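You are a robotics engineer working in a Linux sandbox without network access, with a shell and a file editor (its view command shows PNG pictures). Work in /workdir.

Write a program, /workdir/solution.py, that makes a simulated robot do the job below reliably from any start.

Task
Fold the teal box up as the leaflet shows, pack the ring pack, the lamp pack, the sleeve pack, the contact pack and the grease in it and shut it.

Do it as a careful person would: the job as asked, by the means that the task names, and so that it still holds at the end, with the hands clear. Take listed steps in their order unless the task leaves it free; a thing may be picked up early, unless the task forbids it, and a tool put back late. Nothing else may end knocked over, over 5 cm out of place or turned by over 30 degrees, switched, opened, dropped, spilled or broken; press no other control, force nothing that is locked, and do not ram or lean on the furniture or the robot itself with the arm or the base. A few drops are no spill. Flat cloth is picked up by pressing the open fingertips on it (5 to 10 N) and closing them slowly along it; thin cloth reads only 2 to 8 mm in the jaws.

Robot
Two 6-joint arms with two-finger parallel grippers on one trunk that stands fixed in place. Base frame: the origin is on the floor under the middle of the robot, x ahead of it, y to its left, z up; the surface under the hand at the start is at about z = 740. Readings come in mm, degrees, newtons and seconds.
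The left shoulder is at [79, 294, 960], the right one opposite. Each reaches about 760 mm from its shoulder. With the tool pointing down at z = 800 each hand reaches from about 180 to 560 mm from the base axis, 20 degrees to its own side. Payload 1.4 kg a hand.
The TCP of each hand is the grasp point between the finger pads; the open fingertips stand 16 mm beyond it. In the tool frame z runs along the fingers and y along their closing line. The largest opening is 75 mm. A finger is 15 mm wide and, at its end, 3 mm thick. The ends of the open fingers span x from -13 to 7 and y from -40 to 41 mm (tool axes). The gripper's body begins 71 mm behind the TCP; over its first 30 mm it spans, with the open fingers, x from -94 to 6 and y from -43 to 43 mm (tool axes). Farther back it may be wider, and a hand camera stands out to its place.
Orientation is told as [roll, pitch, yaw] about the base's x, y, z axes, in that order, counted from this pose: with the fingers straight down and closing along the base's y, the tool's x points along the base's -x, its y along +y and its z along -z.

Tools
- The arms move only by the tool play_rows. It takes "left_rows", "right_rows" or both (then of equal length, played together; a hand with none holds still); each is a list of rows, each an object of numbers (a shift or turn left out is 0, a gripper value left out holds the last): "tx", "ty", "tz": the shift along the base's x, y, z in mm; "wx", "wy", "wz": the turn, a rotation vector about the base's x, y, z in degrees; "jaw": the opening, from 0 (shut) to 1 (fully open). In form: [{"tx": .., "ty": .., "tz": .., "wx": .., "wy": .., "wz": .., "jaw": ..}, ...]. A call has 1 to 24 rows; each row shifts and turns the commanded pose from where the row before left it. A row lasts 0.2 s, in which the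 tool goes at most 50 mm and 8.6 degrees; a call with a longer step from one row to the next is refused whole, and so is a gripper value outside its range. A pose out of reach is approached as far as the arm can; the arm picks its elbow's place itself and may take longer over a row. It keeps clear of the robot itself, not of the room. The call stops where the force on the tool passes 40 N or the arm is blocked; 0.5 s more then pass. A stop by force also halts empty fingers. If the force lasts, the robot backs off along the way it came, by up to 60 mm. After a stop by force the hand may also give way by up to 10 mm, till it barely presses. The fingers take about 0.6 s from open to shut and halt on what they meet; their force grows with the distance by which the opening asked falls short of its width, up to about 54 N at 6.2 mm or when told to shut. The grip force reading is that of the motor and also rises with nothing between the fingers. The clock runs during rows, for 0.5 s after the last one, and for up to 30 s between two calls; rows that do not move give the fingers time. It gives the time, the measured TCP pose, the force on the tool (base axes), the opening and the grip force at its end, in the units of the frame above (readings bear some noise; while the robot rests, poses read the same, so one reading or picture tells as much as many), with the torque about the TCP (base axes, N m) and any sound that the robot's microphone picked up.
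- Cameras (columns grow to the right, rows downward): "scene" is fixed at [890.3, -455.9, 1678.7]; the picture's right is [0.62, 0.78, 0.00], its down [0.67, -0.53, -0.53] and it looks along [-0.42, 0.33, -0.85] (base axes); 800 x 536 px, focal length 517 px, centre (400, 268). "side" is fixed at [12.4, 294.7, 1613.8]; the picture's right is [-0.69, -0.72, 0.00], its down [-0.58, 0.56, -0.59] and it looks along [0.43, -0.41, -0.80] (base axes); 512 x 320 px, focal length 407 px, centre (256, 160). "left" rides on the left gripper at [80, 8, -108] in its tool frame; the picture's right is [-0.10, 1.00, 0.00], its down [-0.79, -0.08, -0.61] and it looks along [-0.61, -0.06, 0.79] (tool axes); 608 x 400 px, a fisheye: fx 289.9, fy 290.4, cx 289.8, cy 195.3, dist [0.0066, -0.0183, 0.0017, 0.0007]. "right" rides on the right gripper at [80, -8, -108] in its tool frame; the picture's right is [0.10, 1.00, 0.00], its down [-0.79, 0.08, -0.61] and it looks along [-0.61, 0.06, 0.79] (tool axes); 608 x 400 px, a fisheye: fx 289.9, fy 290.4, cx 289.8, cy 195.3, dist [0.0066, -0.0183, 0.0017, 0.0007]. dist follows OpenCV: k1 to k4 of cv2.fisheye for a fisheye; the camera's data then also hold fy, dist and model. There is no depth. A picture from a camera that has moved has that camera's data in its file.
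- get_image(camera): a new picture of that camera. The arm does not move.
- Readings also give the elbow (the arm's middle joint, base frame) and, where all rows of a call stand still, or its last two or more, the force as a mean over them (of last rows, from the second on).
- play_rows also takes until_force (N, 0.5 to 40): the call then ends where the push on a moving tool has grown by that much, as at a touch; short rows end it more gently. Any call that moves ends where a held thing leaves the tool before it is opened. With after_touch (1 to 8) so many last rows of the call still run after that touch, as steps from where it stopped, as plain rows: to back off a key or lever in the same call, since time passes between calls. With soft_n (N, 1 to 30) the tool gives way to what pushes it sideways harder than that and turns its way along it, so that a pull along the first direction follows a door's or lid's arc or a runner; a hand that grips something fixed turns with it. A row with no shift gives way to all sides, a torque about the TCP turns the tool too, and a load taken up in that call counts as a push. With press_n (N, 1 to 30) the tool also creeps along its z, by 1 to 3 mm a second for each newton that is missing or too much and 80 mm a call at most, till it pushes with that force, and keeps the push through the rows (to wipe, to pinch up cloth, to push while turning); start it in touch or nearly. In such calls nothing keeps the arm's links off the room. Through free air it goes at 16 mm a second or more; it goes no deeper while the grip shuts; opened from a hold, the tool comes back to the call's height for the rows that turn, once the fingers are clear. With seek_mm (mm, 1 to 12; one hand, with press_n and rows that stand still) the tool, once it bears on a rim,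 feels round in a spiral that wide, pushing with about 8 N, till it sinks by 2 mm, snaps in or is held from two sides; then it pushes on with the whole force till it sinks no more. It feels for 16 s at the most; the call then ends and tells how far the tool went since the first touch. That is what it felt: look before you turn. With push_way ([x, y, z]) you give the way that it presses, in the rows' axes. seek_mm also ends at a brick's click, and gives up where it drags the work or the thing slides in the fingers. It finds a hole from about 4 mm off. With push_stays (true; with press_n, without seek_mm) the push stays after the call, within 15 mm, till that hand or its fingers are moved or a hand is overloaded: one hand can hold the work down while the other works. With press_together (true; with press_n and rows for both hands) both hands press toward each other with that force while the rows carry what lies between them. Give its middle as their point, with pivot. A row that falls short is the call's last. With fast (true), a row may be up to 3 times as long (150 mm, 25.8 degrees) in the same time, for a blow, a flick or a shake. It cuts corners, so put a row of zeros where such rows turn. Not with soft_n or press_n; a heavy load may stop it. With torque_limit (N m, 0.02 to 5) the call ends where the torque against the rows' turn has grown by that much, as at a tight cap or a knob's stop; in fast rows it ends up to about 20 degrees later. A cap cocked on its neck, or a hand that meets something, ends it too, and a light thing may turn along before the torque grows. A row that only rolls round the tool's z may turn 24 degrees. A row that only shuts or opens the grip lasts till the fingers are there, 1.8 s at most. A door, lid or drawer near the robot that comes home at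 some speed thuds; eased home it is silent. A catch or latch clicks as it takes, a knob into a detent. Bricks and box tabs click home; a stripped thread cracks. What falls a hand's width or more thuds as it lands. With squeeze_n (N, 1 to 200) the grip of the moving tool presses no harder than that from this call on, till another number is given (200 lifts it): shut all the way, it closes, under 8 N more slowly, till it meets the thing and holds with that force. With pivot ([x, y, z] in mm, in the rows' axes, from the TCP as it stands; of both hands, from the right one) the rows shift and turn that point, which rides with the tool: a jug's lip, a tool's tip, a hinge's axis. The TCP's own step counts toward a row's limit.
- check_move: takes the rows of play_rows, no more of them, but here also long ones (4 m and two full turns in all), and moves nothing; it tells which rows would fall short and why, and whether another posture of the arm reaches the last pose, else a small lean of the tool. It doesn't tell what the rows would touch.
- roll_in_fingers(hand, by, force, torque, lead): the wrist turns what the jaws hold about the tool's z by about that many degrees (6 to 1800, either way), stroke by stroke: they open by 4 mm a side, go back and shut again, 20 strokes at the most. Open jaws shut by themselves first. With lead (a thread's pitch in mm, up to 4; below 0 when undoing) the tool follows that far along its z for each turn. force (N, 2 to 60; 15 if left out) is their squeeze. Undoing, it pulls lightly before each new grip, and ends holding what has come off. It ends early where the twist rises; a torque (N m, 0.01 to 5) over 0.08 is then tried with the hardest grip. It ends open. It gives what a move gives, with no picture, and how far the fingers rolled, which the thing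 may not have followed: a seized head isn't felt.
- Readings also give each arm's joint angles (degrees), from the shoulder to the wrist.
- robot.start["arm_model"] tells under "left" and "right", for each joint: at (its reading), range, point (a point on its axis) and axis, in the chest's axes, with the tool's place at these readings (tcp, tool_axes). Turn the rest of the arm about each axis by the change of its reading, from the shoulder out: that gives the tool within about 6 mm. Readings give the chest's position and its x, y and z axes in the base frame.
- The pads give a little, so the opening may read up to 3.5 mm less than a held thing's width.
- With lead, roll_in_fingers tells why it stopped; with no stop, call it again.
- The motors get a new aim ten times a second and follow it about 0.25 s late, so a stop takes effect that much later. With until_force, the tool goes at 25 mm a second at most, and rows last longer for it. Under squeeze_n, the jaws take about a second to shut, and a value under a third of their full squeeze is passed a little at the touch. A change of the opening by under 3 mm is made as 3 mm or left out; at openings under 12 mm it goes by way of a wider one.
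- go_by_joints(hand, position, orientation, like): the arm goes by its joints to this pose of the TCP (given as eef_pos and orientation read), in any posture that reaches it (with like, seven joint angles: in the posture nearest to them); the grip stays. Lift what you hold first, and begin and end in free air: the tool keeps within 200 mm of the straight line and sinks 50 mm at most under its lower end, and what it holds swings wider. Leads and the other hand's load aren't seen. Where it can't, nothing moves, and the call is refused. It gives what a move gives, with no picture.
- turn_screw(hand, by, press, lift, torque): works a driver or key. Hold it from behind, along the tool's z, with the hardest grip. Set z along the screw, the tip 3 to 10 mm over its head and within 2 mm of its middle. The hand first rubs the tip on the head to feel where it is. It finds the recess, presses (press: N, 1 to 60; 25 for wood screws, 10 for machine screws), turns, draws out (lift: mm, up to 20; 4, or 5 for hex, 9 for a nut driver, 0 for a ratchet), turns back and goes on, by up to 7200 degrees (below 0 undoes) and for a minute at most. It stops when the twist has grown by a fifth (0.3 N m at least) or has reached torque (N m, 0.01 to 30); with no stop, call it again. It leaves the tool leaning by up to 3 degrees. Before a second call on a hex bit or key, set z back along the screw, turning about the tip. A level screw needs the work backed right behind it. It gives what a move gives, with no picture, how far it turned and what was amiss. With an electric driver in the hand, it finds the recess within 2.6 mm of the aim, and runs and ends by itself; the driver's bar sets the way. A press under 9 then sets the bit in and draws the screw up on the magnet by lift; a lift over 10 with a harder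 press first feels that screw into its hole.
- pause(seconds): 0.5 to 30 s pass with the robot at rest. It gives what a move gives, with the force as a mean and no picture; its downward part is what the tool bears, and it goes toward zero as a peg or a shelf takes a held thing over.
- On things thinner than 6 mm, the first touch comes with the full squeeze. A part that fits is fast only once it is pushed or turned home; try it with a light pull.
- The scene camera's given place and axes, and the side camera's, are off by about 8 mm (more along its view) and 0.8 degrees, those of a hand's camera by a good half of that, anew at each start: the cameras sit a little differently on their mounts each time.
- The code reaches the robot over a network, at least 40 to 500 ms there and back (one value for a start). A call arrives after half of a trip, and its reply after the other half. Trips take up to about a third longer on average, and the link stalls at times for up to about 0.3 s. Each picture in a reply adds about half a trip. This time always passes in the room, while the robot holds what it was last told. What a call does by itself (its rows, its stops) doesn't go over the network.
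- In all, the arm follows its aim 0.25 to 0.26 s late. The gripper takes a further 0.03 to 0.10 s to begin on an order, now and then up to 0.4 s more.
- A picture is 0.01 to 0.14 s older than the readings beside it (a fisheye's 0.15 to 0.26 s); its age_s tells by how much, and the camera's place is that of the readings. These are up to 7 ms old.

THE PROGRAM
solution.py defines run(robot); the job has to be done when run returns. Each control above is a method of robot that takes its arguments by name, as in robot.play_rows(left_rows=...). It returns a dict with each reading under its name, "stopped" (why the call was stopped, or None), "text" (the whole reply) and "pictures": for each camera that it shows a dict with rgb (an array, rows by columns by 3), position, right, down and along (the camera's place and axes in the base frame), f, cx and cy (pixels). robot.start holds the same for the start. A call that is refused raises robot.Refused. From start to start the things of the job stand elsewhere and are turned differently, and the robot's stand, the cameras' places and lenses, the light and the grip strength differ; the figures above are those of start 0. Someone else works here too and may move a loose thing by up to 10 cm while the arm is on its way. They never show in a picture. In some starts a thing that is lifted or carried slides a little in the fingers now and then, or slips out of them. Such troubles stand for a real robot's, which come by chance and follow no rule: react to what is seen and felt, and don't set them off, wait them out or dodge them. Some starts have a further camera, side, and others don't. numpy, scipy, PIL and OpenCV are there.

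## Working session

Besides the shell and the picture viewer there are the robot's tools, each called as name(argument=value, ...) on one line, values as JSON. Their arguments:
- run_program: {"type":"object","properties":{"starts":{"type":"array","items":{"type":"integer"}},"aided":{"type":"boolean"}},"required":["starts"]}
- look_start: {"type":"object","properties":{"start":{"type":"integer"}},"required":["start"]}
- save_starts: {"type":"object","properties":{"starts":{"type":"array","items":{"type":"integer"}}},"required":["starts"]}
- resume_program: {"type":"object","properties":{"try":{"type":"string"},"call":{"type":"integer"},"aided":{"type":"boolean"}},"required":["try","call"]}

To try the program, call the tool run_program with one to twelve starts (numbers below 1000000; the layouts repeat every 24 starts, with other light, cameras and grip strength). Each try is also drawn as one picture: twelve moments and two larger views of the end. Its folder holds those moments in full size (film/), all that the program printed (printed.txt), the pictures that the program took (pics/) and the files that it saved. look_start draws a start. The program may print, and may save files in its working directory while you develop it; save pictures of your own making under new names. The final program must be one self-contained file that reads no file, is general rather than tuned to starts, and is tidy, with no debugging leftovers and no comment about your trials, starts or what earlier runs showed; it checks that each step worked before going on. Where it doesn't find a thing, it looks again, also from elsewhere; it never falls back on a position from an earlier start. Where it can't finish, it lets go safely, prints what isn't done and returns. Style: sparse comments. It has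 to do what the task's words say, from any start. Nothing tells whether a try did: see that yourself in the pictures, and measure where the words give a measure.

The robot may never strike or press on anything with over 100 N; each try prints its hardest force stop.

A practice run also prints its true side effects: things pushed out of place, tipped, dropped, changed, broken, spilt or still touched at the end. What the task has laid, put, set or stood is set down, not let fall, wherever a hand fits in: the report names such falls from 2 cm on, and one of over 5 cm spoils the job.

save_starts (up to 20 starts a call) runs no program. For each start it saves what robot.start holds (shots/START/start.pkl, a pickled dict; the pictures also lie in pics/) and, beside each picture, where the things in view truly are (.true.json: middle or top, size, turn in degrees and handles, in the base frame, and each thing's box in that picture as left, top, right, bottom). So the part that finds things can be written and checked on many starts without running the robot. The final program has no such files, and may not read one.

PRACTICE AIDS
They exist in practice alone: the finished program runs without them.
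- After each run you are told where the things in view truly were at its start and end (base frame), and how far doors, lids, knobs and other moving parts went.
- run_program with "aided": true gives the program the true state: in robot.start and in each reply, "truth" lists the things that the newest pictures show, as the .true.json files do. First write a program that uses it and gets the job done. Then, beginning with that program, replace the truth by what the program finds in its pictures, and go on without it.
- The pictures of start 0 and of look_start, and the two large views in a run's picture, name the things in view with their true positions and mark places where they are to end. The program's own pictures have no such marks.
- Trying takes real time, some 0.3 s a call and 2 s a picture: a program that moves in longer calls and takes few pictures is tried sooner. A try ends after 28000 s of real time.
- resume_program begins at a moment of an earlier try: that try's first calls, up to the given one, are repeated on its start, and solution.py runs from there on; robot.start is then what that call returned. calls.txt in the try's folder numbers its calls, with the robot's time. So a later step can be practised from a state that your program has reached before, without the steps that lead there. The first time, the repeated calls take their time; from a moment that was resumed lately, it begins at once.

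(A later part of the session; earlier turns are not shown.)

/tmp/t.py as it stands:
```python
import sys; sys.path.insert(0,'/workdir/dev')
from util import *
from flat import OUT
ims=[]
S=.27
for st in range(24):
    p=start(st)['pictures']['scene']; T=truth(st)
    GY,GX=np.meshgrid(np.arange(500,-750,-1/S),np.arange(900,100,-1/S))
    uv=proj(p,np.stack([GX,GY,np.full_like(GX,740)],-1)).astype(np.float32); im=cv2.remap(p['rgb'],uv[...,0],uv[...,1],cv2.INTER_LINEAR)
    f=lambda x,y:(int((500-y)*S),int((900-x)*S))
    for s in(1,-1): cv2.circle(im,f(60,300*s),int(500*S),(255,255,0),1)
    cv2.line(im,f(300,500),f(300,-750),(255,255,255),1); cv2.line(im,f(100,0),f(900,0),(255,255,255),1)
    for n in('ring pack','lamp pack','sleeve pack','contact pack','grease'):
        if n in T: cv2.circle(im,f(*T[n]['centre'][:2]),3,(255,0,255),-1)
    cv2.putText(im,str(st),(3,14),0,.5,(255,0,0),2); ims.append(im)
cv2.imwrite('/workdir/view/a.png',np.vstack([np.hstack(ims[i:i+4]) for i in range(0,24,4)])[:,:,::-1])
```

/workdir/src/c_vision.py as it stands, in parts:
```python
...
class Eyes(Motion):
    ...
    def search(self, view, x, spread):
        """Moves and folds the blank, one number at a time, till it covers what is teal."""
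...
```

```bash
cd /workdir && cat dev/build.py; cat dev/sum.sh; cat dev/ed.py; cat dev/t.py; cat dev/t2.py; nproc; free -g
```

```text
"""dev: exec the src parts into one namespace and add logging"""
import glob,os,re,sys,pickle,time,inspect
def source(parts=None):
    return '\n\n'.join(open(f).read() for f in sorted(glob.glob('/workdir/src/[a-z]_*.py')) if parts is None or os.path.basename(f)[0] in parts)
TN={'right front ear':('RFe','near front ear'),'left front ear':('LFe','far front ear'),'right back ear':('RBe','near back ear'),'left back ear':('LBe','far back ear'),'right side':('R','near side'),'left side':('L','far side'),'front wall':('F','front'),'wall top':('T','rim'),'inner wall':('I','inner'),'back wall':('B','back'),'lid':('Lid','lid'),'right lid wing':('Rw','near wing'),'left lid wing':('Lw','far wing'),'lid flap':('Flap','flap')}
SH={v[1]:v[0] for v in TN.values()}
SKIP=('play','go','fly','call','urge','shut_jaws','pinch','view','<lambda>','<genexpr>','<listcomp>')
def logged(Base,ns,HELP=False,RESUME=None,UNTIL=None,LIMIT=150):
    import numpy as np
    np.set_printoptions(precision=1,suppress=True,linewidth=200)
    wrap=ns['wrap']; BOX=ns['BOX']
    class G(Base):
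        def __init__(s,robot):
            sys.stdout=open('out.txt','w',buffering=1); s.no=int(re.search(r'start(\d+)',os.getcwd()).group(1)); s.T={}; s.n=0; s.pics=[]; s.seen=[]; s.states={}; s.old={}; s.stepno=0; s.t0=time.time(); s.npic=0; s.skip=0
            if RESUME:
                run,s.skip=RESUME; s.robot=robot
                d=pickle.loads(pickle.load(open(glob.glob(f'/workdir/runs/{run}_*/states.pkl')[0] if len(run)==3 else f'/workdir/runs/{run}/states.pkl','rb'))[s.skip])
                s.want={h:ns['Way']() for h in ns['HANDS']}; s.arms={h:ns['Arm'](h) for h in ns['HANDS']}
                for h,w in d.pop('want').items(): s.want[h].__dict__.update(w)
                for h,m in d.pop('arms').items(): s.arms[h].__dict__.update(m)
                s.__dict__.update(d); s.stepno=0
            else: super().__init__(robot)
        def survey(s):
            if not s.skip:
                super().survey()
                print('edge',s.edge,'goods',{n[:2]:s.gerr(n) for n in s.goods}); pickle.dump((s.bare,s.tall,s.goods,s.edge),open('map.pkl','wb')); s.save()
        def gerr(s,n):
            if n not in s.T: return s.goods[n].round()
            t=s.T[n]; return np.r_[s.goods[n][:2]-t['centre'][:2],wrap(2*(s.goods[n][2]-t['yaw']))/2*(n!='grease')].round().astype(int)
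        def find(s,name,views,*a,**k):
            r=super().find(name,views,*a,**k)
            if len(views)==1: print('  find',name,(s.goods[name].round(),s.gerr(name)) if r else 'NONE')
            return r
        def persist(s,what,*a,**k):
            s.stepno+=1
            if s.stepno<s.skip: return
            s.states[s.stepno]=pickle.dumps(dict({k:v for k,v in s.__dict__.items() if k not in('robot','pics','states','read','want','arms','skip','t0','npic')},want={h:w.__dict__ for h,w in s.want.items()},arms={h:m.__dict__ for h,m in s.arms.items()},read={k:v for k,v in s.read.items() if k!='pictures'}))
            s.save()
            if UNTIL and (s.stepno>=UNTIL if isinstance(UNTIL,int) else UNTIL in what) or os.path.exists('stop'): raise StopIteration
            print(f"== {s.stepno} {what} after #{s.n} real {(time.time()-s.t0)/60:.0f}")
            return super().persist(what,*a,**k)
        def take(s,r):
            if 'truth' in r: s.seen=[t['name'] for t in r['truth']]
            for t in r.get('truth',[]): s.T[t['name']]=t
            return super().take(r)
        def true_angles(s): return {TN[n[9:]][1]:t['now'] for n,t in s.T.items() if n[9:] in TN and 'now' in t and n in s.seen}
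        def fit(s,view,rough=False):
            pre=pickle.dumps((s.state,s.cov,s.angles,s.doubt)); s.quality=(0,0)
            ok=super().fit(view,rough); b=s.T.get('teal box'); A=s.true_angles()
            s.pics.append(dict(pic={k:v for k,v in view.picture.items() if k!='rgb'},png=ns['cv2'].imencode('.png',view.picture['rgb'])[1],hand=view.hand,q=getattr(view,'q',None),pre=pre,rough=rough,n=s.n,box=b and (*b['centre'][:2],b['yaw']),A=A,T={n:s.T[n] for n in ns['GOODS'] if n in s.T}))
            o=f"  fit {view.hand} {'ok' if ok else 'BAD'} {s.quality[0]}/{s.quality[1]}"
            if b:
                e=np.r_[s.state[BOX][:2]-b['centre'][:2],wrap(s.state[32]-b['yaw'])]; bad={n:a for n,a in A.items() if abs(s.angles[n]-a)>7}
                o+=f" e{e} "+' '.join(f"{SH[n]}:{s.angles[n]:.0f}/{a:.0f}" for n,a in bad.items())
                if HELP and s.stepno:
                    if not ok or np.hypot(*e[:2])>12 or abs(e[2])>3:
                        o+=' HELPED'; s.state,s.cov,_,_=pickle.loads(pre); s.cov[30:,:]=0; s.cov[:,30:]=0; s.cov[BOX,BOX]=np.diag([9,9,1.]); s.put(*b['centre'][:2],b['yaw']); ok=True
                        for h,m in s.arms.items(): m.errors=s.state[ns['SLOT'][h]].copy()
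                    s.angles.update(bad)
            else: o+=f" {s.state[BOX]} "+' '.join(f"{SH[n]}:{a:.0f}" for n,a in s.angles.items() if n!='base' and abs(a-s.old.get(n,0))>5); s.old.update(s.angles)
            print(re.sub(r' +',' ',o).replace('[ ','[')); return ok
        def call(s,name,**a):
            if os.path.exists('halt') or time.time()-s.t0>LIMIT*60: raise StopIteration
            r=super().call(name,**a); s.n+=1
            if name=='get_image': return r
            r['text']=re.sub(r'stops so far.*','',r['text'])
            ex=[l[:110] for l in r['text'].split('\n') if l and not re.match(r'(time|left_|right_|chest|left joints|right joints|stopped|taken)',l)]
            hs=[h for h in s.arms if h+'_rows' in a]
            f=sys._getframe(1)
            while f.f_code.co_name in SKIP: f=f.f_back
            o=f"#{s.n} {f.f_code.co_name} t={s.read['time']:.0f} {'STOP '+r['stopped'][:70] if r.get('stopped') else ''} {ex or ''}"
            for h in hs:
                w=s.want[h]; t=s.tip(h,w.at); o+=f" {h[0]}{t.round().astype(int)} e{(t-s.local(w.point)).round().astype(int)} F{(s.read[h+'_ft_force']@s.axes).round().astype(int)} o{s.read[h+'_opening']:.0f}/{s.read[h+'_finger_force']:.0f}"
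            b=s.T.get('teal box')
            if b:
                d=f"{b['centre'][0]:.0f},{b['centre'][1]:.0f},{b['yaw']%360:.0f}"+(f" t{b['tilt']} z{b['centre'][2]:.0f}" if b['tilt'] or b['centre'][2]>742 else '')
                o+=' | '+(d if d!=s.old.get('box') else '')+' '; s.old['box']=d
                now={SH[n]:round(v) for n,v in s.true_angles().items()}
                now.update({n[:2]:'{:.0f},{:.0f},{:.0f}'.format(*s.T[n]['centre'])+(f"t{s.T[n]['tilt']}" if s.T[n]['tilt'] else '') for n in ns['GOODS'] if n in s.T})
                o+=' '.join(f"{k}={v}" for k,v in now.items() if v!=s.old.get(k,0)); s.old.update(now)
            print(re.sub(r' +',' ',o).replace('[ ','['),flush=True)
            return r
        def save(s): pickle.dump(s.pics,open('pics.pkl','wb')); pickle.dump(s.states,open('states.pkl','wb'))
        def work(s):
            try: super().work(); print('DONE real',(time.time()-s.t0)/60)
            except StopIteration: print('HALTED')
            except ns['Trouble']: raise
            except Exception: import traceback; traceback.print_exc(file=sys.stdout)
            finally: s.save()
    return G
def make(**k):
    """writes a dev solution.py: frozen source + logging"""
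    open('/workdir/solution.py','w').write(source()+f"\n\nimport sys; sys.path.insert(0,'/workdir/dev'); import build; Job=build.logged(Job,globals(),**{k!r})\n")
if __name__=='__main__':
    if sys.argv[1:]==['final']: open('/workdir/solution.py','w').write(source())
    else: make(**eval('dict('+','.join(sys.argv[1:])+')'))
#!/bin/bash
# usage: sum.sh NNN  -> steps, troubles, bad fits
for d in /workdir/runs/$1_*; do echo "--- $(basename $d)"; grep -h "^==\|^[a-zA-Z]\|BAD\|HELPED\|STOP\|leant\|heard\|Error" $d/out.txt | grep -v "^edge" | sed 's/^== \([0-9]*\) .* after #\([0-9]*\).*/[\1@\2]/' | cut -c1-${2:-130} | tr '\n' ' '; echo; done
def sub(p,*pairs):
    p='/workdir/src/'+p; s=open(p).read()
    for a,b in pairs:
        assert s.count(a)==1,(p,a,s.count(a)); s=s.replace(a,b)
    open(p,'w').write(s)
import build,geom,time,sys,pickle
exec(geom.src()); np.set_printoptions(precision=1,suppress=True)
G=geom.checked(Job,globals())
def new(cal='cal80'):
    g=G()
    for h,x in pickle.load(open(f'/workdir/dev/cache/{cal}.pkl','rb')).items(): g.arms[h].errors=x; g.state[SLOT[h]]=x; g.resync(h)
    g.doing=''; return g
if __name__=='__main__':
    for cal in sys.argv[1:] or ['cal80']:
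        print(cal); g=new(cal); g.put(500,-250,170); t=time.time()
        g.fold_tray(); print(g.robot.t); g.fold_lid(); g.persist('shut',g.shut); print(g.robot.t,time.time()-t)
from t import *
from scipy.spatial import cKDTree
import pickle
for no in (12,15,2):
    d=pickle.loads(pickle.load(open(f'/workdir/runs/075_start{no}/states.pkl','rb'))[10])
    g=new()
    for h in HANDS: g.arms[h].errors=d['arms'][h]['errors']
    g.put(439,-204,189)
    def cloud(h,w,jaw):
        m=g.arms[h]; q=m.command(g.world(w.point),g.axes@w.R,TIP,None if w.force is None else g.axes@w.force); return geom.hand(m,q,jaw),m.ik(*m.fk(q))[1]
    L=cloud('left',Way(vec(30,-83,8),astride(270,-90,-4,-24),force=-Z*2),9)[0]; T=cKDTree(L)
    def show(name,P):
        o=[]
        for p,pitch in P:
            R=turn(Y,-2)@astride(0,-90,0,pitch); C,room=cloud('right',Way(vec(*p),R),35); dd,i=T.query(C); k=dd.argmin(); o.append(f"{dd[k]:.0f}@{g.local(C[k]).round().astype(int)}r{room:.0f}")
        print(no,name,' '.join(o))
    show('old',[((101,35,29),-20),((101,45,67),-20),((101,52,90),-20),((101,60,115),-20)])
    show('new',[((101,58,40),-20),((101,66,68),-22),((101,100,110),-22)])
    show('new2',[((101,55,40),-28),((101,66,68),-30),((101,85,110),-30)])
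2
               total        used        free      shared  buff/cache   available
Mem:               3           0           3           0           0           3
Swap:              0           0           0
```

```bash
cd /workdir && for n in 18 22; do echo "----- $n"; awk '/^== 10 /{p=1} /^== 11 /{p=0} p' runs/076_start$n/out.txt | cut -c1-190 | head -42; done
```

```text
----- 18
== 10 rolling the front wall over after #156 real 20
#157 rise t=331 r[3 63 104] e[2 -2 -6] F[0 0 -2] o0/43 | 
#158 look t=333 r[111 35 174] e[0 -2 -1] F[2 1 0] o0/43 | 
 fit right ok 216/0 e[0.5 -2.3 -0.3] RFe:65/73 RBe:39/65
#160 roll_front t=337 l[33 -250 109] e[3 0 -1] F[1 1 -3] o0/43 r[117 60 101] e[-1 -1 2] F[1 1 2] o44/0 | 
#161 roll_front t=338 l[32 -242 49] e[2 -2 4] F[1 -1 2] o0/43 r[104 34 32] e[-2 -1 3] F[1 1 2] o44/0 | 
#162 roll_front t=340 r[103 34 32] e[-3 -1 3] F[0 0 0] o2/56 | 440,-207,190 R=80 RBe=64
#163 roll_front t=342 r[107 38 53] e[1 0 -2] F[0 -1 -1] o2/56 | 436,-208,190 t5 z759 R=79
#164 roll_front t=344 l[33 -181 14] e[3 -1 4] F[1 -1 1] o0/43 | 
#165 roll_front t=347 l[33 -183 15] e[3 -5 -5] F[0 -1 -2] o0/43 r[113 35 30] e[3 0 1] F[1 1 20] o2/56 | 437,-207,189 t2 z745 T=5 I=4 F=9 R=74
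#166 roll_front t=351 l[33 -110 90] e[3 -6 -2] F[2 -5 -1] o0/43 | 438,-207,189 RFe=83 T=7 I=6 F=72 R=72 LFe=82
#167 roll_front t=353 r[101 34 31] e[0 -1 2] F[0 2 17] o2/56 | RFe=89 T=6 R=92
#168 roll_front t=356 l[36 -46 71] e[6 -6 3] F[3 -11 6] o54/0 | RFe=90 T=60 I=14 F=90 LFe=110 L=79
#169 turn_inner_wall_down t=357 l[35 -46 63] e[5 -8 16] F[1 -5 8] o58/0 | T=65 I=19 LFe=114 L=83
#170 turn_inner_wall_down t=360 l[33 -48 75] e[3 -5 0] F[0 0 2] o53/0 | T=59 I=13 LFe=99
#171 turn_inner_wall_down t=363 l[34 -48 44] e[4 -9 1] F[-1 5 5] o54/0 | T=68 I=49 LFe=94 L=87
#172 turn_inner_wall_down t=365 l[31 -38 59] e[1 0 5] F[-3 8 1] o58/0 | T=61 I=37 LFe=93 L=86
#173 turn_inner_wall_down t=369 l[34 -65 22] e[4 -15 -4] F[-3 10 4] o45/1 | T=65 I=90 F=88 LFe=89 L=87
#174 turn_inner_wall_down t=372 l[32 -62 56] e[2 6 -6] F[-2 6 -2] o49/54 | RFe=89 T=-1 I=111 F=76 LFe=87 L=84
#175 turn_inner_wall_down t=378 l[36 -65 49] e[6 2 -6] F[0 2 8] o48/53 | T=0 I=113 F=75 LFe=88 L=86
#176 turn_inner_wall_down t=379 l[36 -65 49] e[6 2 -6] F[0 2 9] o48/53 | T=1
#177 turn_inner_wall_down t=381 l[34 -76 42] e[4 2 34] F[6 -10 12] o48/53 | T=7 I=114 F=76 LFe=89 L=89
#178 turn_inner_wall_down t=382 l[34 -76 41] e[4 2 58] F[5 -8 19] o48/52 | 
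#179 turn_inner_wall_down t=384 l[33 -77 43] e[3 6 35] F[1 2 13] o48/52 | L=90
#180 roll_front t=387 r[101 88 109] e[0 -2 -1] F[1 -2 -1] o35/0 | R=90
#181 park t=390 r[120 71 188] e[-2 0 -2] F[0 1 -1] o35/0 | 
rolling the front wall over: the inner wall is not down
#182 let_go t=392 l[34 -76 46] e[1 1 3] F[1 -3 -1] o48/52 | 
#183 let_go t=395 l[49 -79 108] e[1 0 -2] F[-4 12 1] o75/0 | 438,-211,190 RFe=82 T=12 I=68 F=50 R=83 LFe=78 L=78
#184 let_go t=396 r[119 72 189] e[-1 1 1] F[5 -1 -2] o35/0 | 
#185 let_go t=398 r[116 71 190] e[-2 -1 1] F[1 0 -1] o75/0 | 
#186 park t=401 l[21 -520 191] e[0 0 1] F[-5 2 0] o75/0 | 
#187 restate t=402 | 
#188 park t=403 r[120 71 190] e[-2 0 0] F[-7 1 1] o75/0 | 
#189 restate t=404 | 
#190 look t=406 r[69 120 176] e[1 0 1] F[-1 -1 0] o75/0 | Lid=5
 fit right ok 214/33 e[0.8 -5.5 -0.2] RBe:39/64
#192 look t=410 l[52 -155 174] e[0 -1 -1] F[2 -1 -1] o75/0 | 
 fit left ok 169/24 e[-0.5 -3.3 -0. ] T:35/12 I:47/68 F:87/50 RBe:28/64
#194 look t=412 l[52 -154 172] e[0 0 -3] F[-1 2 0] o75/0 | 
 fit left ok 188/23 e[-3.8 -0.5 0.5] T:32/12 I:49/68 F:85/50 RBe:26/64
#196 take_wall t=415 l[81 -83 100] e[0 0 2] F[3 -8 1] o44/0 | 
----- 22
== 10 rolling the front wall over after #145 real 18
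#146 rise t=284 r[5 63 106] e[1 0 -4] F[1 -1 -2] o0/43 | 
#147 look t=286 r[110 40 176] e[-1 1 1] F[-2 1 1] o0/43 | 
 fit right ok 222/0 e[0.7 -3. 0.4] RFe:49/71
#149 roll_front t=290 l[31 -251 109] e[1 -1 -1] F[-2 1 0] o0/42 r[120 61 100] e[2 0 1] F[3 -2 0] o45/0 | 
#150 roll_front t=291 l[29 -243 49] e[-1 -3 4] F[3 -2 2] o0/42 r[106 36 31] e[0 1 2] F[1 0 3] o45/0 | 
#151 roll_front t=293 r[106 36 30] e[0 1 1] F[1 1 1] o2/56 | 436,-202,188 R=80
#152 roll_front t=294 r[109 39 53] e[3 1 -2] F[3 -2 -1] o2/56 | 432,-201,189 t5 z760 R=78
#153 roll_front t=296 l[31 -182 13] e[1 -2 3] F[-1 -1 -2] o0/43 | 
#154 roll_front t=300 l[31 -182 15] e[1 -4 -5] F[-1 0 -3] o0/43 r[116 34 27] e[6 -1 -1] F[1 -3 17] o2/56 | 433,-200,188 t2 z745 R=74 F=9 T=5 I=4
#155 roll_front t=303 l[32 -109 90] e[2 -5 -2] F[7 -10 -1] o0/43 | 433,-200,188 RFe=83 R=72 F=73 T=7 I=6 LFe=82
#156 roll_front t=305 r[104 34 29] e[4 -1 -1] F[2 1 15] o2/56 | RFe=89 R=92 T=6
#157 roll_front t=308 l[33 -46 72] e[3 -6 4] F[3 -7 5] o57/0 | RFe=90 F=90 T=61 I=14 L=79 LFe=112
#158 turn_inner_wall_down t=309 l[32 -45 64] e[2 -7 17] F[3 -6 9] o57/0 | T=65 I=21 L=83 LFe=115
#159 turn_inner_wall_down t=312 l[30 -46 76] e[0 -2 0] F[0 1 1] o53/0 | T=56 I=17 L=85 LFe=95
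#160 turn_inner_wall_down t=314 l[31 -47 42] e[1 -8 -1] F[1 -2 5] o54/0 | T=69 I=50 L=87 LFe=94
#161 turn_inner_wall_down t=316 l[29 -38 57] e[-1 0 4] F[2 -3 2] o57/0 | F=89 T=62 I=39 L=86 LFe=92
#162 turn_inner_wall_down t=320 l[30 -68 17] e[0 -17 -7] F[1 0 2] o43/2 | T=65 I=94 L=87 LFe=89
#163 turn_inner_wall_down t=323 l[32 -64 46] e[2 4 -16] F[-4 7 -7] o49/55 | RFe=89 F=71 T=1 I=109 L=84 LFe=87
#164 turn_inner_wall_down t=328 l[34 -69 39] e[4 -2 -15] F[0 1 7] o49/55 | 432,-199,188 T=3 I=111 L=86
#165 turn_inner_wall_down t=330 l[34 -69 39] e[4 -2 -15] F[0 2 7] o49/54 | L=87
#166 turn_inner_wall_down t=332 l[34 -80 34] e[4 -2 26] F[7 -9 11] o49/54 | F=73 T=8 I=112 L=90 LFe=89
#167 turn_inner_wall_down t=333 l[34 -80 33] e[4 -2 50] F[7 -10 18] o49/54 | 
#168 turn_inner_wall_down t=334 l[33 -80 34] e[3 3 26] F[1 1 10] o49/54 | 
#169 roll_front t=338 r[103 88 108] e[2 -2 -2] F[2 -2 -2] o35/0 | 433,-199,188 R=90
#170 park t=341 r[120 80 188] e[0 1 -2] F[-2 2 0] o35/0 | 
rolling the front wall over: the inner wall is not down
#171 let_go t=342 l[33 -79 36] e[0 1 2] F[2 -3 1] o49/54 | 
#172 let_go t=345 l[47 -84 104] e[-1 -2 -6] F[1 -3 -1] o75/0 | 432,-203,189 RFe=84 R=86 F=50 T=14 I=66 L=78 LFe=78
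#173 let_go t=346 r[119 80 188] e[-1 0 0] F[-3 1 2] o35/0 | 
#174 let_go t=347 r[119 80 188] e[0 0 0] F[2 0 -1] o75/0 | 
#175 park t=350 l[31 -515 191] e[-2 -1 1] F[-4 1 1] o75/0 | 
#176 restate t=351 | 
#177 park t=352 r[120 80 189] e[-1 0 -1] F[-1 1 0] o75/0 | 
#178 restate t=353 | 
#179 look t=355 r[69 121 175] e[0 -1 0] F[-1 0 1] o75/0 | 
 fit right ok 170/28 e[-0.8 -5.3 -0. ] 
#181 look t=358 l[57 -154 175] e[3 -1 0] F[1 -3 0] o75/0 | 
 fit left ok 213/24 e[-1.3 -3.7 0.1] F:85/50 T:36/14 I:38/66
#183 look t=360 l[56 -152 175] e[2 1 0] F[0 1 0] o75/0 | 
 fit left ok 218/22 e[-1.3 0.3 0.2] RBe:54/64 F:84/50 T:37/14 I:40/66
#185 take_wall t=362 l[61 -82 99] e[0 1 2] F[2 -11 -1] o44/0 | 
```

```bash
cd /workdir && for n in 19 21; do echo "----- $n"; awk '/^== 10 /{p=1} /^== 11 /{p=0} p' runs/076_start$n/out.txt | cut -c1-190 | head -50; done
```

```text
----- 19
== 10 rolling the front wall over after #161 real 21
#162 rise t=326 r[2 64 105] e[1 -1 -5] F[2 -1 -2] o0/40 | 
#163 look t=328 r[108 33 174] e[-3 0 -1] F[-3 1 1] o0/40 | 
 fit right ok 223/0 e[-1.3 -0.4 -0.4] RFe:58/73 RBe:57/67
#165 roll_front t=331 l[31 -251 105] e[1 -1 -5] F[-1 0 -2] o0/43 r[118 59 101] e[-1 -1 2] F[-3 0 1] o45/0 | 
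#166 roll_front t=333 l[30 -243 46] e[0 -3 1] F[1 -2 2] o0/42 r[104 36 32] e[-2 1 3] F[1 0 2] o45/0 | 
#167 roll_front t=334 r[104 36 32] e[-3 1 3] F[0 0 2] o2/56 | 447,-207,193 
#168 roll_front t=336 r[107 39 52] e[2 1 -3] F[0 1 -2] o2/56 | 442,-207,193 t5 z758 R=79 LFe=62
#169 roll_front t=338 l[30 -182 14] e[0 -2 4] F[1 -2 2] o0/42 | 
#170 roll_front t=341 l[32 -182 15] e[2 -4 -5] F[0 -1 -3] o0/43 r[115 34 29] e[5 -1 1] F[0 0 17] o2/56 | 443,-206,192 t3 z747 R=75 T=4 F=9 I=4
#171 roll_front t=344 l[32 -109 88] e[2 -5 -4] F[3 -6 0] o0/43 | 443,-207,192 RFe=83 R=72 T=7 F=72 I=6 LFe=82
#172 roll_front t=347 r[102 35 31] e[2 0 2] F[1 -1 16] o2/57 | RFe=89 R=92 T=6 I=5
#173 roll_front t=349 l[34 -48 70] e[4 -8 2] F[0 -4 5] o54/0 | RFe=90 T=62 F=90 I=14 LFe=109 L=80
#174 turn_inner_wall_down t=351 l[34 -48 61] e[4 -10 13] F[1 -3 8] o57/0 | T=66 I=23 LFe=112 L=85
#175 turn_inner_wall_down t=353 l[31 -47 72] e[1 -5 -1] F[0 1 1] o54/0 | T=60 I=18 LFe=95
#176 turn_inner_wall_down t=356 l[33 -53 35] e[3 -13 -5] F[0 -3 4] o54/1 | T=68 I=63 LFe=93 L=87
#177 turn_inner_wall_down t=359 l[29 -68 60] e[-1 1 -3] F[-1 3 1] o26/3 | T=60 F=84 I=50 LFe=89 L=85
#178 turn_inner_wall_down t=364 l[34 -71 45] e[4 -4 -10] F[-1 -1 7] o29/2 | T=71 F=87 I=65 L=87
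#179 turn_inner_wall_down t=366 l[34 -71 45] e[4 -4 -10] F[0 1 8] o29/2 | T=72
#180 turn_inner_wall_down t=368 l[32 -73 6] e[2 5 -2] F[4 -10 3] o34/1 | T=76 F=88 I=75 L=88
#181 turn_inner_wall_down t=369 l[31 -84 7] e[1 -1 -1] F[-2 2 2] o9/52 | 444,-207,192 T=70 F=90 I=110 LFe=90
#182 roll_front t=373 ['right hand out of reach, approached as far as the arm can: row 12 (row 12: joint 6 at its end (1 is at the sho'] r[102 80 98] e[1 -10 -12] F[-1 -1 0] o35/0 | 444,-206
rolling the front wall over: a pose was out of reach
#183 let_go t=374 l[32 -87 7] e[1 -3 0] F[3 -12 1] o9/49 | 442,-204,192 t1 z743 
#184 let_go t=376 l[45 -89 104] e[0 -1 -6] F[1 -7 -1] o75/0 | 437,-201,193 RFe=83 R=85 T=42 F=50 RBe=66 B=-1 I=63 LFe=79
#185 let_go t=378 r[101 81 99] e[-1 0 0] F[1 -1 0] o35/0 | 
#186 let_go t=379 ['right hand out of reach, approached as far as the arm can: row 5 (row 5: joint 6 at its end (1 is at the shoul'] r[100 84 108] e[-1 -13 -22] F[6 -3 -1] o75/0 | 
#187 park t=382 l[-1 -522 190] e[-1 -2 0] F[-4 2 1] o75/0 | Lid=5
#188 restate t=383 | 
#189 park t=386 r[132 68 189] e[0 2 -1] F[-1 0 -1] o75/0 | 
#190 restate t=387 | 
#191 look t=389 r[68 117 176] e[1 0 1] F[0 -1 0] o75/0 | 
 fit right ok 193/0 e[-1.1 -1.5 -0.3] RBe:57/66
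#193 look t=393 l[50 -159 177] e[2 -3 2] F[1 -1 0] o75/0 | 
 fit left ok 251/8 e[-3.2 -1.1 -0. ] RFe:15/83 T:5/42 RBe:50/66 I:94/63
#195 look t=395 r[109 31 174] e[-2 -3 -1] F[-2 0 1] o75/0 | 
 fit right ok 213/5 e[-1.3 -0.1 -0.3] RFe:20/83 T:29/42 RBe:50/66 I:94/63 LFe:65/79
#197 roll_front t=398 l[31 -252 107] e[1 -2 -3] F[-1 2 0] o75/0 r[117 61 99] e[-1 0 1] F[-1 0 2] o45/0 | 
#198 roll_front t=400 l[31 -241 44] e[1 -1 -1] F[1 -1 2] o75/0 r[107 34 31] e[0 -1 2] F[0 1 3] o45/0 | 
#199 roll_front t=402 r[107 34 31] e[0 -1 2] F[1 0 1] o2/56 | 436,-202,193 RFe=79 R=80
#200 roll_front t=404 l[29 -136 14] e[-1 -1 4] F[2 -3 1] o75/0 | 
#201 roll_front t=407 l[31 -137 15] e[1 -4 -5] F[-1 0 -2] o75/0 r[115 35 28] e[5 0 0] F[0 0 20] o2/56 | 436,-202,192 RFe=76 R=72 T=41 B=0 I=60
#202 roll_front t=409 l[27 -97 39] e[-3 2 2] F[-2 -1 -4] o75/0 | 436,-203,192 RFe=92 T=37 F=70 I=56 LFe=84 L=76
#203 roll_front t=411 r[103 35 29] e[2 0 0] F[1 -1 15] o2/57 | RFe=89 R=92
#204 roll_front t=413 l[29 -85 49] e[-1 2 9] F[3 -13 2] o56/1 | RFe=90 T=34 F=90 I=58 LFe=105 L=80
#205 turn_inner_wall_down t=416 l[28 -37 57] e[-2 5 21] F[1 -2 10] o53/4 | T=25 I=72 LFe=104 L=81
#206 turn_inner_wall_down t=418 l[28 -47 62] e[-2 -7 -8] F[-1 1 -2] o56/1 | RFe=89 T=37 F=72 I=66 LFe=86
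#207 turn_inner_wall_down t=421 l[24 -50 35] e[-6 -9 -2] F[0 0 5] o54/9 | T=33 F=69 I=73 LFe=85 L=82
#208 turn_inner_wall_down t=424 l[32 -73 40] e[2 -4 -22] F[-4 11 -6] o52/56 | 435,-202,192 T=17 F=56 I=84 LFe=79 L=77
#209 turn_inner_wall_down t=430 l[36 -78 32] e[6 -11 -23] F[-1 1 6] o52/55 | T=22 F=53 L=78
----- 21
== 10 rolling the front wall over after #198 real 22
#199 rise t=352 r[1 64 108] e[4 -2 -2] F[0 -1 -2] o0/40 | 
#200 look t=354 r[111 38 174] e[-1 -1 -1] F[0 0 0] o0/40 | 
 fit right ok 214/0 e[0.3 -2.6 0. ] RBe:58/65
#202 roll_front t=357 l[32 -251 108] e[2 -1 -2] F[0 0 -1] o0/45 r[118 59 100] e[0 -2 1] F[-2 1 -1] o46/0 | 
#203 roll_front t=359 l[30 -244 47] e[0 -4 2] F[2 -1 3] o0/45 r[105 36 30] e[-1 1 1] F[0 1 2] o46/0 | 
#204 roll_front t=360 r[104 35 30] e[-2 0 1] F[1 0 0] o2/55 | 448,-197,190 R=80
#205 roll_front t=362 r[108 38 53] e[3 0 -2] F[4 -2 -1] o2/55 | 443,-198,191 t5 z759 R=78
#206 roll_front t=363 l[31 -183 10] e[1 -3 0] F[1 -1 1] o0/46 | 
#207 roll_front t=366 l[31 -184 13] e[1 -6 -7] F[-2 -1 -1] o0/46 r[112 38 29] e[2 3 1] F[3 0 22] o2/55 | 446,-197,190 t1 z743 R=73 F=8 I=4 T=4
#208 roll_front t=369 l[32 -113 85] e[2 -9 -7] F[-1 -3 -3] o0/45 | 446,-197,190 R=72 RFe=82 F=69 I=6 T=7 LFe=80
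#209 roll_front t=372 r[101 36 30] e[1 1 0] F[2 1 18] o2/54 | R=91 RFe=89 I=5 T=6
#210 roll_front t=374 l[35 -51 69] e[5 -11 1] F[4 -11 7] o56/0 | RFe=90 F=91 I=14 T=61 L=79 LFe=112
#211 turn_inner_wall_down t=375 l[33 -52 46] e[3 -14 -1] F[2 -3 7] o56/0 | 447,-197,190 F=90 I=12 T=98 L=90 LFe=90
#212 turn_inner_wall_down t=377 l[31 -42 57] e[1 -4 -1] F[1 0 1] o56/0 | I=7 T=89 L=89
#213 turn_inner_wall_down t=380 l[31 -62 25] e[1 -15 -3] F[0 1 5] o47/1 | F=89 I=49 T=98 L=90
#214 turn_inner_wall_down t=383 l[29 -69 60] e[-1 -1 -3] F[3 -5 0] o28/0 | RFe=89 F=83 I=30 T=76 L=87 LFe=89
#215 turn_inner_wall_down t=388 l[33 -73 51] e[3 -6 -4] F[-1 2 10] o28/2 | R=92 F=82 I=38 T=80 L=90
#216 turn_inner_wall_down t=390 l[33 -72 51] e[3 -6 -4] F[-1 3 10] o28/2 | 
#217 turn_inner_wall_down t=392 l[30 -72 13] e[0 6 5] F[2 -2 4] o34/1 | R=91 RFe=90 F=89 I=53 T=97 LFe=90
#218 turn_inner_wall_down t=393 l[30 -72 7] e[0 6 5] F[0 -1 3] o34/2 | I=55
#219 turn_inner_wall_down t=395 l[29 -82 8] e[-1 1 0] F[-1 2 2] o10/43 | R=92 F=90 I=109 T=70 L=89
#220 roll_front t=398 r[103 86 107] e[2 -4 -3] F[1 -2 -2] o35/0 | 446,-196,190 t3 z746 R=91 B=-3 I=107 T=74
#221 park t=401 r[133 77 188] e[0 -1 -2] F[5 1 -2] o35/0 | 446,-195,190 t3 z746 
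#222 slide t=403 l[75 -195 9] e[3 -2 1] F[1 -2 2] o9/32 | 401,-80,205 t3 z746 
#223 press_tabs t=404 l[32 -86 9] e[2 -3 1] F[1 1 0] o9/32 | L=88
#224 press_tabs t=406 l[33 -84 29] e[-9 -1 6] F[6 -9 4] o9/33 | 407,-81,206 t9 z757 I=106
#225 press_tabs t=409 l[-71 -88 65] e[-1 -4 -11] F[-1 1 15] o9/33 | 402,-79,205 t1 z743 B=0 I=105 T=75 L=89
#226 press_tabs t=411 l[-70 -89 61] e[1 -6 -14] F[1 -1 23] o9/33 | T=76
#227 press_tabs t=413 l[-70 -89 60] e[1 -6 -16] F[2 -1 26] o9/33 | 402,-79,205 I=104
#228 press_tabs t=415 l[-70 -89 60] e[1 -6 -15] F[2 0 26] o9/33 | 402,-78,205 T=77
#229 press_tabs t=420 l[-70 -89 60] e[1 -6 -15] F[3 -1 25] o9/33 | I=103 T=78
#230 press_tabs t=425 l[31 -87 104] e[1 -4 -6] F[-1 2 -2] o75/0 | 400,-79,205 I=102
#231 look t=428 l[23 -130 171] e[0 -2 -4] F[0 3 2] o75/0 | 
 fit left ok 202/1 e[-0.2 -4.6 -0.5] RBe:58/65 I:115/102
#233 look t=429 l[22 -130 171] e[-1 -3 -4] F[0 1 -2] o75/0 | 
 fit left ok 175/0 e[-0.7 -3.5 -0.5] RBe:58/65 I:112/102 T:61/78
#235 take_wall t=432 l[42 -86 105] e[0 -3 0] F[-3 2 1] o44/0 | 
#236 take_wall t=433 l[25 -86 27] e[0 -3 1] F[1 -3 2] o44/0 | 
#237 take_wall t=435 l[25 -87 26] e[0 -3 0] F[1 -1 0] o9/59 | 398,-75,205 
#238 slide t=436 l[22 -83 26] e[1 -4 0] F[0 -3 1] o9/59 | 402,-78,205 
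#239 press_tabs t=437 l[26 -87 27] e[1 -4 1] F[0 -1 1] o9/11 | 
#240 press_tabs t=438 l[40 -84 27] e[-2 -1 4] F[1 -2 1] o9/10 | 401,-83,206 I=101 T=79
#241 press_tabs t=441 ['heard: click, click'] l[-66 -91 66] e[5 -7 -10] F[-4 1 14] o9/10 | 396,-83,208 I=100 T=80
#242 press_tabs t=444 l[-65 -92 61] e[6 -9 -14] F[-4 2 23] o9/10 | I=99 T=81
#243 press_tabs t=449 l[-64 -93 61] e[7 -9 -15] F[-2 1 23] o9/10 | 395,-83,208 I=98 T=83
#244 press_tabs t=454 l[31 -86 105] e[1 -3 -5] F[-4 7 -2] o75/0 | 395,-83,207 I=97 T=82
#245 look t=457 l[22 -130 172] e[-1 -3 -3] F[-1 1 0] o75/0 | 
 fit left ok 174/0 e[-0.8 -4.1 -0.7] RBe:58/65
```

```bash
cd /workdir && cat > dev/st10.py <<'E'
import sys,re,glob
keys=sys.argv[2].split(',') if len(sys.argv)>2 else ['R','L','LFe','F','T','I']
fn=sys.argv[3].split(',') if len(sys.argv)>3 else ['turn_inner_wall_down']
for d in sorted(sum((glob.glob(f'/workdir/runs/{r}_*') for r in sys.argv[1].split(',')),[])):
    S={}; o=[]
    for l in open(d+'/out.txt'):
        if not l.startswith('#'): continue
        if '|' in l: S.update(re.findall(r'(\w+)=(-?\d+)\b',l.split('|')[-1]))
        if l.split()[1] in fn: o.append(' '.join(S.get(k,'0') for k in keys)+('*' if 'click' in l else ''))
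    print(d.split('/')[-1][:3]+'_'+d.split('start')[-1],' | '.join(o[:int(sys.argv[4]) if len(sys.argv)>4 else 11]))
E
python3 dev/st10.py 075,076 R,L,LFe,T,I
```

```text
075_10 92 83 113 65 20 | 92 83 100 60 14 | 92 87 94 67 55 | 92 84 89 58 42 | 92 86 89 65 57 | 92 86 89 66 57 | 92 88 89 78 72 | 92 88 89 78 74 | 92 88 90 70 110
075_12 92 83 114 65 20 | 92 83 98 60 14 | 92 87 92 72 59 | 92 86 89 64 47 | 92 89 89 80 59 | 92 89 89 80 59 | 92 90 90 95 57 | 92 89 90 70 110
075_14 92 86 111 67 25 | 92 86 95 61 17 | 92 87 93 68 62 | 92 85 89 59 49 | 92 88 89 69 63 | 92 88 89 70 63 | 92 89 89 77 76 | 92 88 90 70 110
075_15 92 83 113 65 20 | 92 83 99 60 14 | 92 90 90 94 41 | 92 86 89 74 26 | 92 89 89 80 33 | 92 89 89 81 33 | 92 90 90 97 47 | 91 90 90 96 60 | 92 90 90 70 110
075_2 92 83 113 65 20 | 92 85 95 58 15 | 92 87 93 70 55 | 92 83 89 58 39 | 92 86 89 62 53 | 92 86 89 64 53 | 92 88 89 78 70 | 92 88 89 78 74 | 92 88 90 70 110
075_32 91 90 90 98 13 | 91 89 90 89 7 | 91 90 90 98 52 | 91 87 89 75 32 | 91 90 89 80 44 | 91 90 89 80 44 | 91 90 90 97 54 | 91 89 90 70 110
076_0 92 84 112 66 20 | 92 86 95 62 15 | 92 87 93 69 57 | 92 84 89 59 42 | 92 86 89 61 57 | 92 86 89 62 57 | 92 88 89 78 72 | 92 88 89 77 74 | 92 88 90 70 110
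076_13 92 83 114 65 20 | 92 85 95 57 15 | 92 87 93 73 50 | 92 83 89 55 31 | 92 88 89 74 49 | 92 88 89 75 49 | 92 89 89 80 69 | 92 89 89 78 73 | 92 89 90 70 110
076_16 91 90 90 97 13 | 91 89 90 90 8 | 91 90 90 98 52 | 91 86 89 72 32 | 91 90 89 78 42 | 91 90 89 78 42 | 91 90 90 97 54 | 91 89 90 83 83
076_18 92 83 114 65 19 | 92 83 99 59 13 | 92 87 94 68 49 | 92 86 93 61 37 | 92 87 89 65 90 | 92 84 87 -1 111 | 92 86 88 0 113 | 92 86 88 1 113 | 92 89 89 7 114 | 92 89 89 7 114 | 92 90 89 7 114
076_19 92 85 112 66 23 | 92 85 95 60 18 | 92 87 93 68 63 | 92 85 89 60 50 | 92 87 89 71 65 | 92 87 89 72 65 | 92 88 89 76 75 | 92 88 90 70 110 | 92 81 104 25 72 | 92 81 86 37 66 | 92 82 85 33 73
076_21 91 90 90 98 12 | 91 89 90 89 7 | 91 90 90 98 49 | 91 87 89 76 30 | 92 90 89 80 38 | 92 90 89 80 38 | 91 90 90 97 53 | 91 90 90 97 55 | 92 89 90 70 109
076_22 92 83 115 65 21 | 92 85 95 56 17 | 92 87 94 69 50 | 92 86 92 62 39 | 92 87 89 65 94 | 92 84 87 1 109 | 92 86 87 3 111 | 92 87 87 3 111 | 92 90 89 8 112 | 92 90 89 8 112 | 92 90 89 8 112
076_5 92 83 113 66 20 | 92 83 97 58 13 | 92 87 94 68 56 | 92 84 89 54 36 | 92 87 89 68 57 | 92 87 89 69 57 | 92 89 89 78 73 | 92 89 90 70 110
076_6 92 83 113 66 20 | 92 84 97 58 14 | 92 87 94 68 56 | 92 84 88 52 36 | 92 87 89 63 52 | 92 87 89 64 52 | 92 89 89 79 71 | 92 89 89 78 73 | 92 89 90 70 110
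076_7 92 87 109 67 28 | 92 85 95 62 21 | 92 87 93 68 69 | 92 85 89 58 53 | 92 87 89 72 70 | 92 88 89 72 70 | 92 88 89 76 76 | 92 88 90 70 110
```

```bash
cd /workdir && cat > dev/st11.py <<'E'
import sys,re,glob
key=sys.argv[2]
for d in sorted(sum((glob.glob(f'/workdir/runs/{r}_*') for r in sys.argv[1].split(',')),[])):
    o=[]; on=False
    for l in open(d+'/out.txt'):
        if l.startswith('== '): n=int(l.split()[1]); on=n>=int(sys.argv[3]); o+=[f'[{n}]']*on
        if not l.startswith('#') or not on: continue
        m=re.search(r'\b'+key+r'=(-?\d+)\b',l.split('|')[-1])
        if 'click' in l: o.append('*'*l.count('click'))
        if m: o.append(m[1])
    print(d.split('/')[-1][:3]+'_'+d.split('start')[-1],' '.join(o))
E
python3 dev/st11.py 075,076 T 10 | grep -v "_18 \|_19 \|_22 "
```

```text
075_10 [10] 5 7 6 62 65 60 67 58 65 66 78 70 72 71 72 ** 80 78 [11] 77 76 77 [12] 76 [13] [14] [15] 75 [16] 74 75 74 [17] [18] [19] [20] [21] [22]
075_12 [10] 5 7 6 61 65 60 72 64 80 95 70 73 74 73 76 ** 80 [11] 79 80 [12] 79 [13] [14] [15] 78 [16] 79 78 [17] [18] [19] [20] [21] [22]
075_14 [10] 4 7 6 64 67 61 68 59 69 70 77 70 71 70 79 ** 80 79 [11] 78 77 [12] [13] 76 [14] [15] 75 [16] 74 75 74 [17] [18] [19] [20] [21] [22]
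075_15 [10] 5 7 6 60 65 60 94 74 80 81 97 96 70 73 76 75 79 ** 80 [11] 79 78 79 [12] [13] [14] [15] 78 [16] 79 78 79 78 [17] [18] [19] [20] [21] [22] 79
075_2 [10] 5 6 61 65 58 70 58 62 64 78 70 71 72 ** 80 79 [11] 78 77 [12] [13] 76 [14] [15] 75 [16] 74 [17] [18] [19] [20] [21] [22]
075_32 [10] 5 7 6 61 98 89 98 75 80 97 70 73 74 75 ** 80 [11] 79 [12] 80 79 [13] 80 79 [14] [15] [16] [17] [18] [19] [20] [21] [22]
076_0 [10] 5 7 6 63 66 62 69 59 61 62 78 77 70 71 70 72 ** 80 78 [11] 77 76 [12] [13] [14] [15] 75 [16] 74 [17] [18] [19] [20] [21] [22]
076_13 [10] 5 7 61 65 57 73 55 74 75 80 78 70 71 70 ** 81 80 [11] [12] 79 [13] [14] [15] 78 77 [16] 80 79 [17] [18]
076_16 [10] 5 7 6 60 97 90 98 72 78 97 83 72 73 ** 80 81 82 [11] 81 [12] [13] [14] [15] 80 81 [16] 82 83 84 83 [17] [18] [19] [20] [21] [22]
076_21 [10] 4 7 6 61 98 89 98 76 80 97 70 74 75 76 77 78 79 ** 80 81 83 82 [11] 83 82 [12] [13] [14] [15] [16] 81 82 83 82 [17] [18] [19] [20] [21] [22]
076_5 [10] 4 7 6 60 66 58 68 54 68 69 78 70 71 73 ** 80 79 [11] 78 [12] [13] [14] [15] 76 [16] 77 76 77 76 [17] [18] [19] [20] [21] [22]
076_6 [10] 4 8 7 60 66 58 68 52 63 64 79 78 70 72 71 74 ** 81 80 [11] 79 80 [12] 79 [13] [14] [15] 78 [16] 77 78 [17] [18] [19] [20] [21] [22]
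076_7 [10] 5 7 6 64 67 62 68 58 72 76 70 71 70 72 ** 80 78 [11] 77 [12] 76 [13] [14] [15] 75 [16] 74 75 74 [17] [18] [19] [20] [21] [22]
```

```bash
cd /workdir && awk '/^== 22 /{p=1} p' runs/076_start0/out.txt | cut -c1-230; echo; awk '/^== 22 /{p=1} p' runs/076_start5/out.txt | cut -c1-230
```

```text
== 22 shutting the lid after #413 real 63
#414 look t=909 l[19 -108 175] e[-1 1 0] F[-1 2 1] o75/0 | 
 fit left ok 182/0 e[-0.6 -1.6 0.5] 
#416 shut t=912 l[8 -124 117] e[-2 1 -3] F[0 2 -1] o70/0 | 
#417 shut t=914 l[9 -88 46] e[-1 0 0] F[-1 -1 0] o70/0 | 382,-41,208 ri=443,-49,753 gr=365,-98,754 sl=416,15,753 co=320,-39,752 la=372,-17,754
#418 slip_under_lid t=918 r[124 246 145] e[0 -1 0] F[2 -6 0] o0/42 | la=373,-17,754
#419 slip_under_lid t=921 r[63 229 27] e[1 -1 2] F[1 0 1] o0/41 | gr=366,-98,754 sl=417,15,753
#420 shut t=924 r[34 134 174] e[-1 3 1] F[-4 4 0] o0/41 | 392,-42,214 Lid=9 ri=455,-44,753 gr=382,-100,754 sl=421,17,753 co=331,-46,752 la=381,-19,754
#421 shut t=926 l[8 -85 48] e[-2 3 2] F[1 -2 0] o70/0 r[11 50 180] e[-4 6 3] F[-1 2 -1] o0/41 | Lid=23 gr=381,-100,754
#422 shut t=928 r[7 9 143] e[-5 1 7] F[-2 2 1] o0/41 | 392,-42,213 Lid=47 sl=422,17,753
#423 shut t=930 l[9 -125 74] e[-1 0 -2] F[0 -5 0] o70/0 | ri=454,-44,753 sl=421,17,753
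#424 shut t=932 r[10 -1 115] e[-2 1 4] F[2 -1 2] o0/42 | Lid=61 sl=422,17,753
#425 shut t=933 r[11 0 99] e[-1 -1 4] F[1 0 3] o0/41 | Lid=68 ri=455,-44,753
#426 shut t=934 r[12 -1 94] e[0 -1 3] F[1 -1 1] o0/42 | Lid=71
#427 shut t=936 l[8 -91 77] e[-2 -1 0] F[1 -5 1] o70/0 | Lid=72 Flap=70
#428 shut t=937 l[6 -65 80] e[-4 3 3] F[0 -4 2] o70/0 | 394,-47,212 Lid=77 Flap=90 ri=457,-49,753 gr=382,-104,754 sl=425,13,753 co=333,-49,752 la=383,-23,754
#429 shut t=939 r[11 0 89] e[-1 6 19] F[7 5 12] o0/40 | Flap=91 gr=383,-104,754
#430 shut t=940 r[5 -6 89] e[-7 1 35] F[5 6 16] o0/41 | 398,-42,211 Lid=74 Flap=95 ri=461,-46,753 gr=385,-99,754 sl=430,17,753 co=337,-43,752 la=388,-18,754
#431 shut t=941 r[-1 -10 89] e[-13 -3 49] F[8 9 23] o0/41 | 402,-36,209 Lid=73 ri=464,-42,753 gr=387,-93,754 sl=435,22,753 co=340,-36,752 la=392,-12,754
#432 shut t=944 l[8 -138 98] e[-2 2 -2] F[-2 4 -2] o70/0 | B=90 ri=464,-41,753 la=392,-11,754
#433 shut t=945 r[-4 -14 89] e[-16 -6 33] F[3 3 18] o0/41 | 403,-30,209 ri=465,-36,753 gr=388,-87,753 sl=436,27,753 co=341,-29,752 la=393,-6,754
#434 shut t=950 r[-4 -13 88] e[-16 -5 32] F[3 3 22] o0/41 | Lid=74 Flap=94
#435 shut t=954 r[-3 -12 194] e[1 2 -4] F[-1 1 -2] o0/41 | Lid=54 Flap=69 gr=388,-87,754
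#436 park t=956 r[166 205 189] e[-2 1 -1] F[-4 1 0] o0/41 | 376,-79,198 RBe=91 Lid=30 Flap=65 ri=436,-96,753 gr=350,-132,754 sl=420,-28,753 co=316,-66,752 la=371,-53,754
#437 look t=958 l[16 -69 176] e[-2 0 1] F[0 -2 -1] o70/0 | 
 fit left ok 223/45 e[-2.8 0.3 0.2] Rw:90/97 Lid:94/30 Flap:90/65
#439 park t=961 l[-82 -371 188] e[-5 2 -2] F[-5 2 2] o70/0 r[108 197 189] e[-2 0 -1] F[0 0 0] o0/41 | B=34
DONE real 67.55344278812409

== 22 shutting the lid after #398 real 55
#399 look t=744 l[22 -109 173] e[2 -1 -2] F[0 2 0] o75/0 | 
 fit left ok 184/3 e[-1.1 1. -0.6] 
#401 shut t=746 l[10 -126 119] e[0 -1 -1] F[-1 4 0] o70/0 | 
#402 shut t=748 l[9 -88 47] e[-1 0 1] F[2 -1 -4] o70/0 | 
#403 slip_under_lid t=751 r[124 248 148] e[-1 2 3] F[-3 6 -1] o0/39 | 
#404 slip_under_lid t=754 r[62 231 29] e[0 1 4] F[2 -2 5] o0/39 | 
#405 shut t=757 r[33 136 176] e[-2 5 3] F[-1 0 -3] o0/39 | 390,-33,215 Lid=8 ri=451,-39,753 gr=375,-89,754 sl=418,29,753 co=324,-38,752 la=374,-8,754
#406 shut t=759 l[9 -84 50] e[-1 4 4] F[0 -1 1] o70/0 r[9 53 183] e[-6 8 6] F[1 2 1] o0/38 | 389,-32,214 Lid=20 Lw=98 ri=450,-38,753 gr=374,-87,754 sl=417,30,753 co=323,-36,752 la=373,-7,754
#407 shut t=760 r[6 10 145] e[-6 3 8] F[6 -2 1] o0/39 | Lid=45 gr=373,-87,754
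#408 shut t=762 l[12 -128 74] e[2 -3 -2] F[-2 -1 -4] o70/0 | 389,-31,214 
#409 shut t=763 r[8 0 119] e[-4 2 7] F[0 2 1] o0/38 | Lid=58
#410 shut t=764 r[11 1 100] e[-1 1 6] F[1 0 2] o0/39 | Lid=66
#411 shut t=765 r[11 1 94] e[-1 1 5] F[5 -1 2] o0/38 | Lid=69
#412 shut t=767 l[11 -93 76] e[1 -3 -1] F[-1 -1 1] o70/1 | Flap=69
#413 shut t=768 l[9 -78 70] e[-1 -10 -7] F[-2 0 -2] o70/0 | Flap=89
#414 shut t=769 l[9 -70 67] e[-1 -13 -10] F[-4 -1 -4] o70/0 | Flap=100
#415 shut t=770 r[15 -2 67] e[3 4 -1] F[1 0 1] o0/39 | 390,-35,213 Lid=88 Flap=91 ri=450,-42,753 gr=373,-90,754 sl=419,27,753 co=323,-38,752 la=374,-10,754
#416 shut t=772 l[9 -138 100] e[-1 2 0] F[-1 3 0] o70/0 | 
#417 shut t=774 r[17 -3 54] e[5 5 -2] F[0 0 6] o0/38 | R=90 RBe=95 Lid=93 Flap=87
#418 shut t=779 r[18 -3 53] e[6 6 -3] F[-1 0 11] o0/38 | 
#419 shut t=782 r[19 -2 161] e[0 1 -2] F[-1 1 -2] o0/39 | Lid=94 Flap=86
#420 park t=784 r[169 214 192] e[-1 1 2] F[2 -2 -2] o0/39 | 
#421 look t=786 l[19 -71 175] e[0 -2 0] F[0 -2 0] o70/0 | 
 fit left ok 252/0 e[-3.7 0.6 -0.7] Rw:90/98 Lid:86/94
#423 park t=788 l[-132 -311 189] e[-1 2 -1] F[2 0 -2] o70/0 r[188 195 192] e[-1 1 2] F[0 0 0] o0/38 | RBe=92 B=88
DONE real 57.99695827960968
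```

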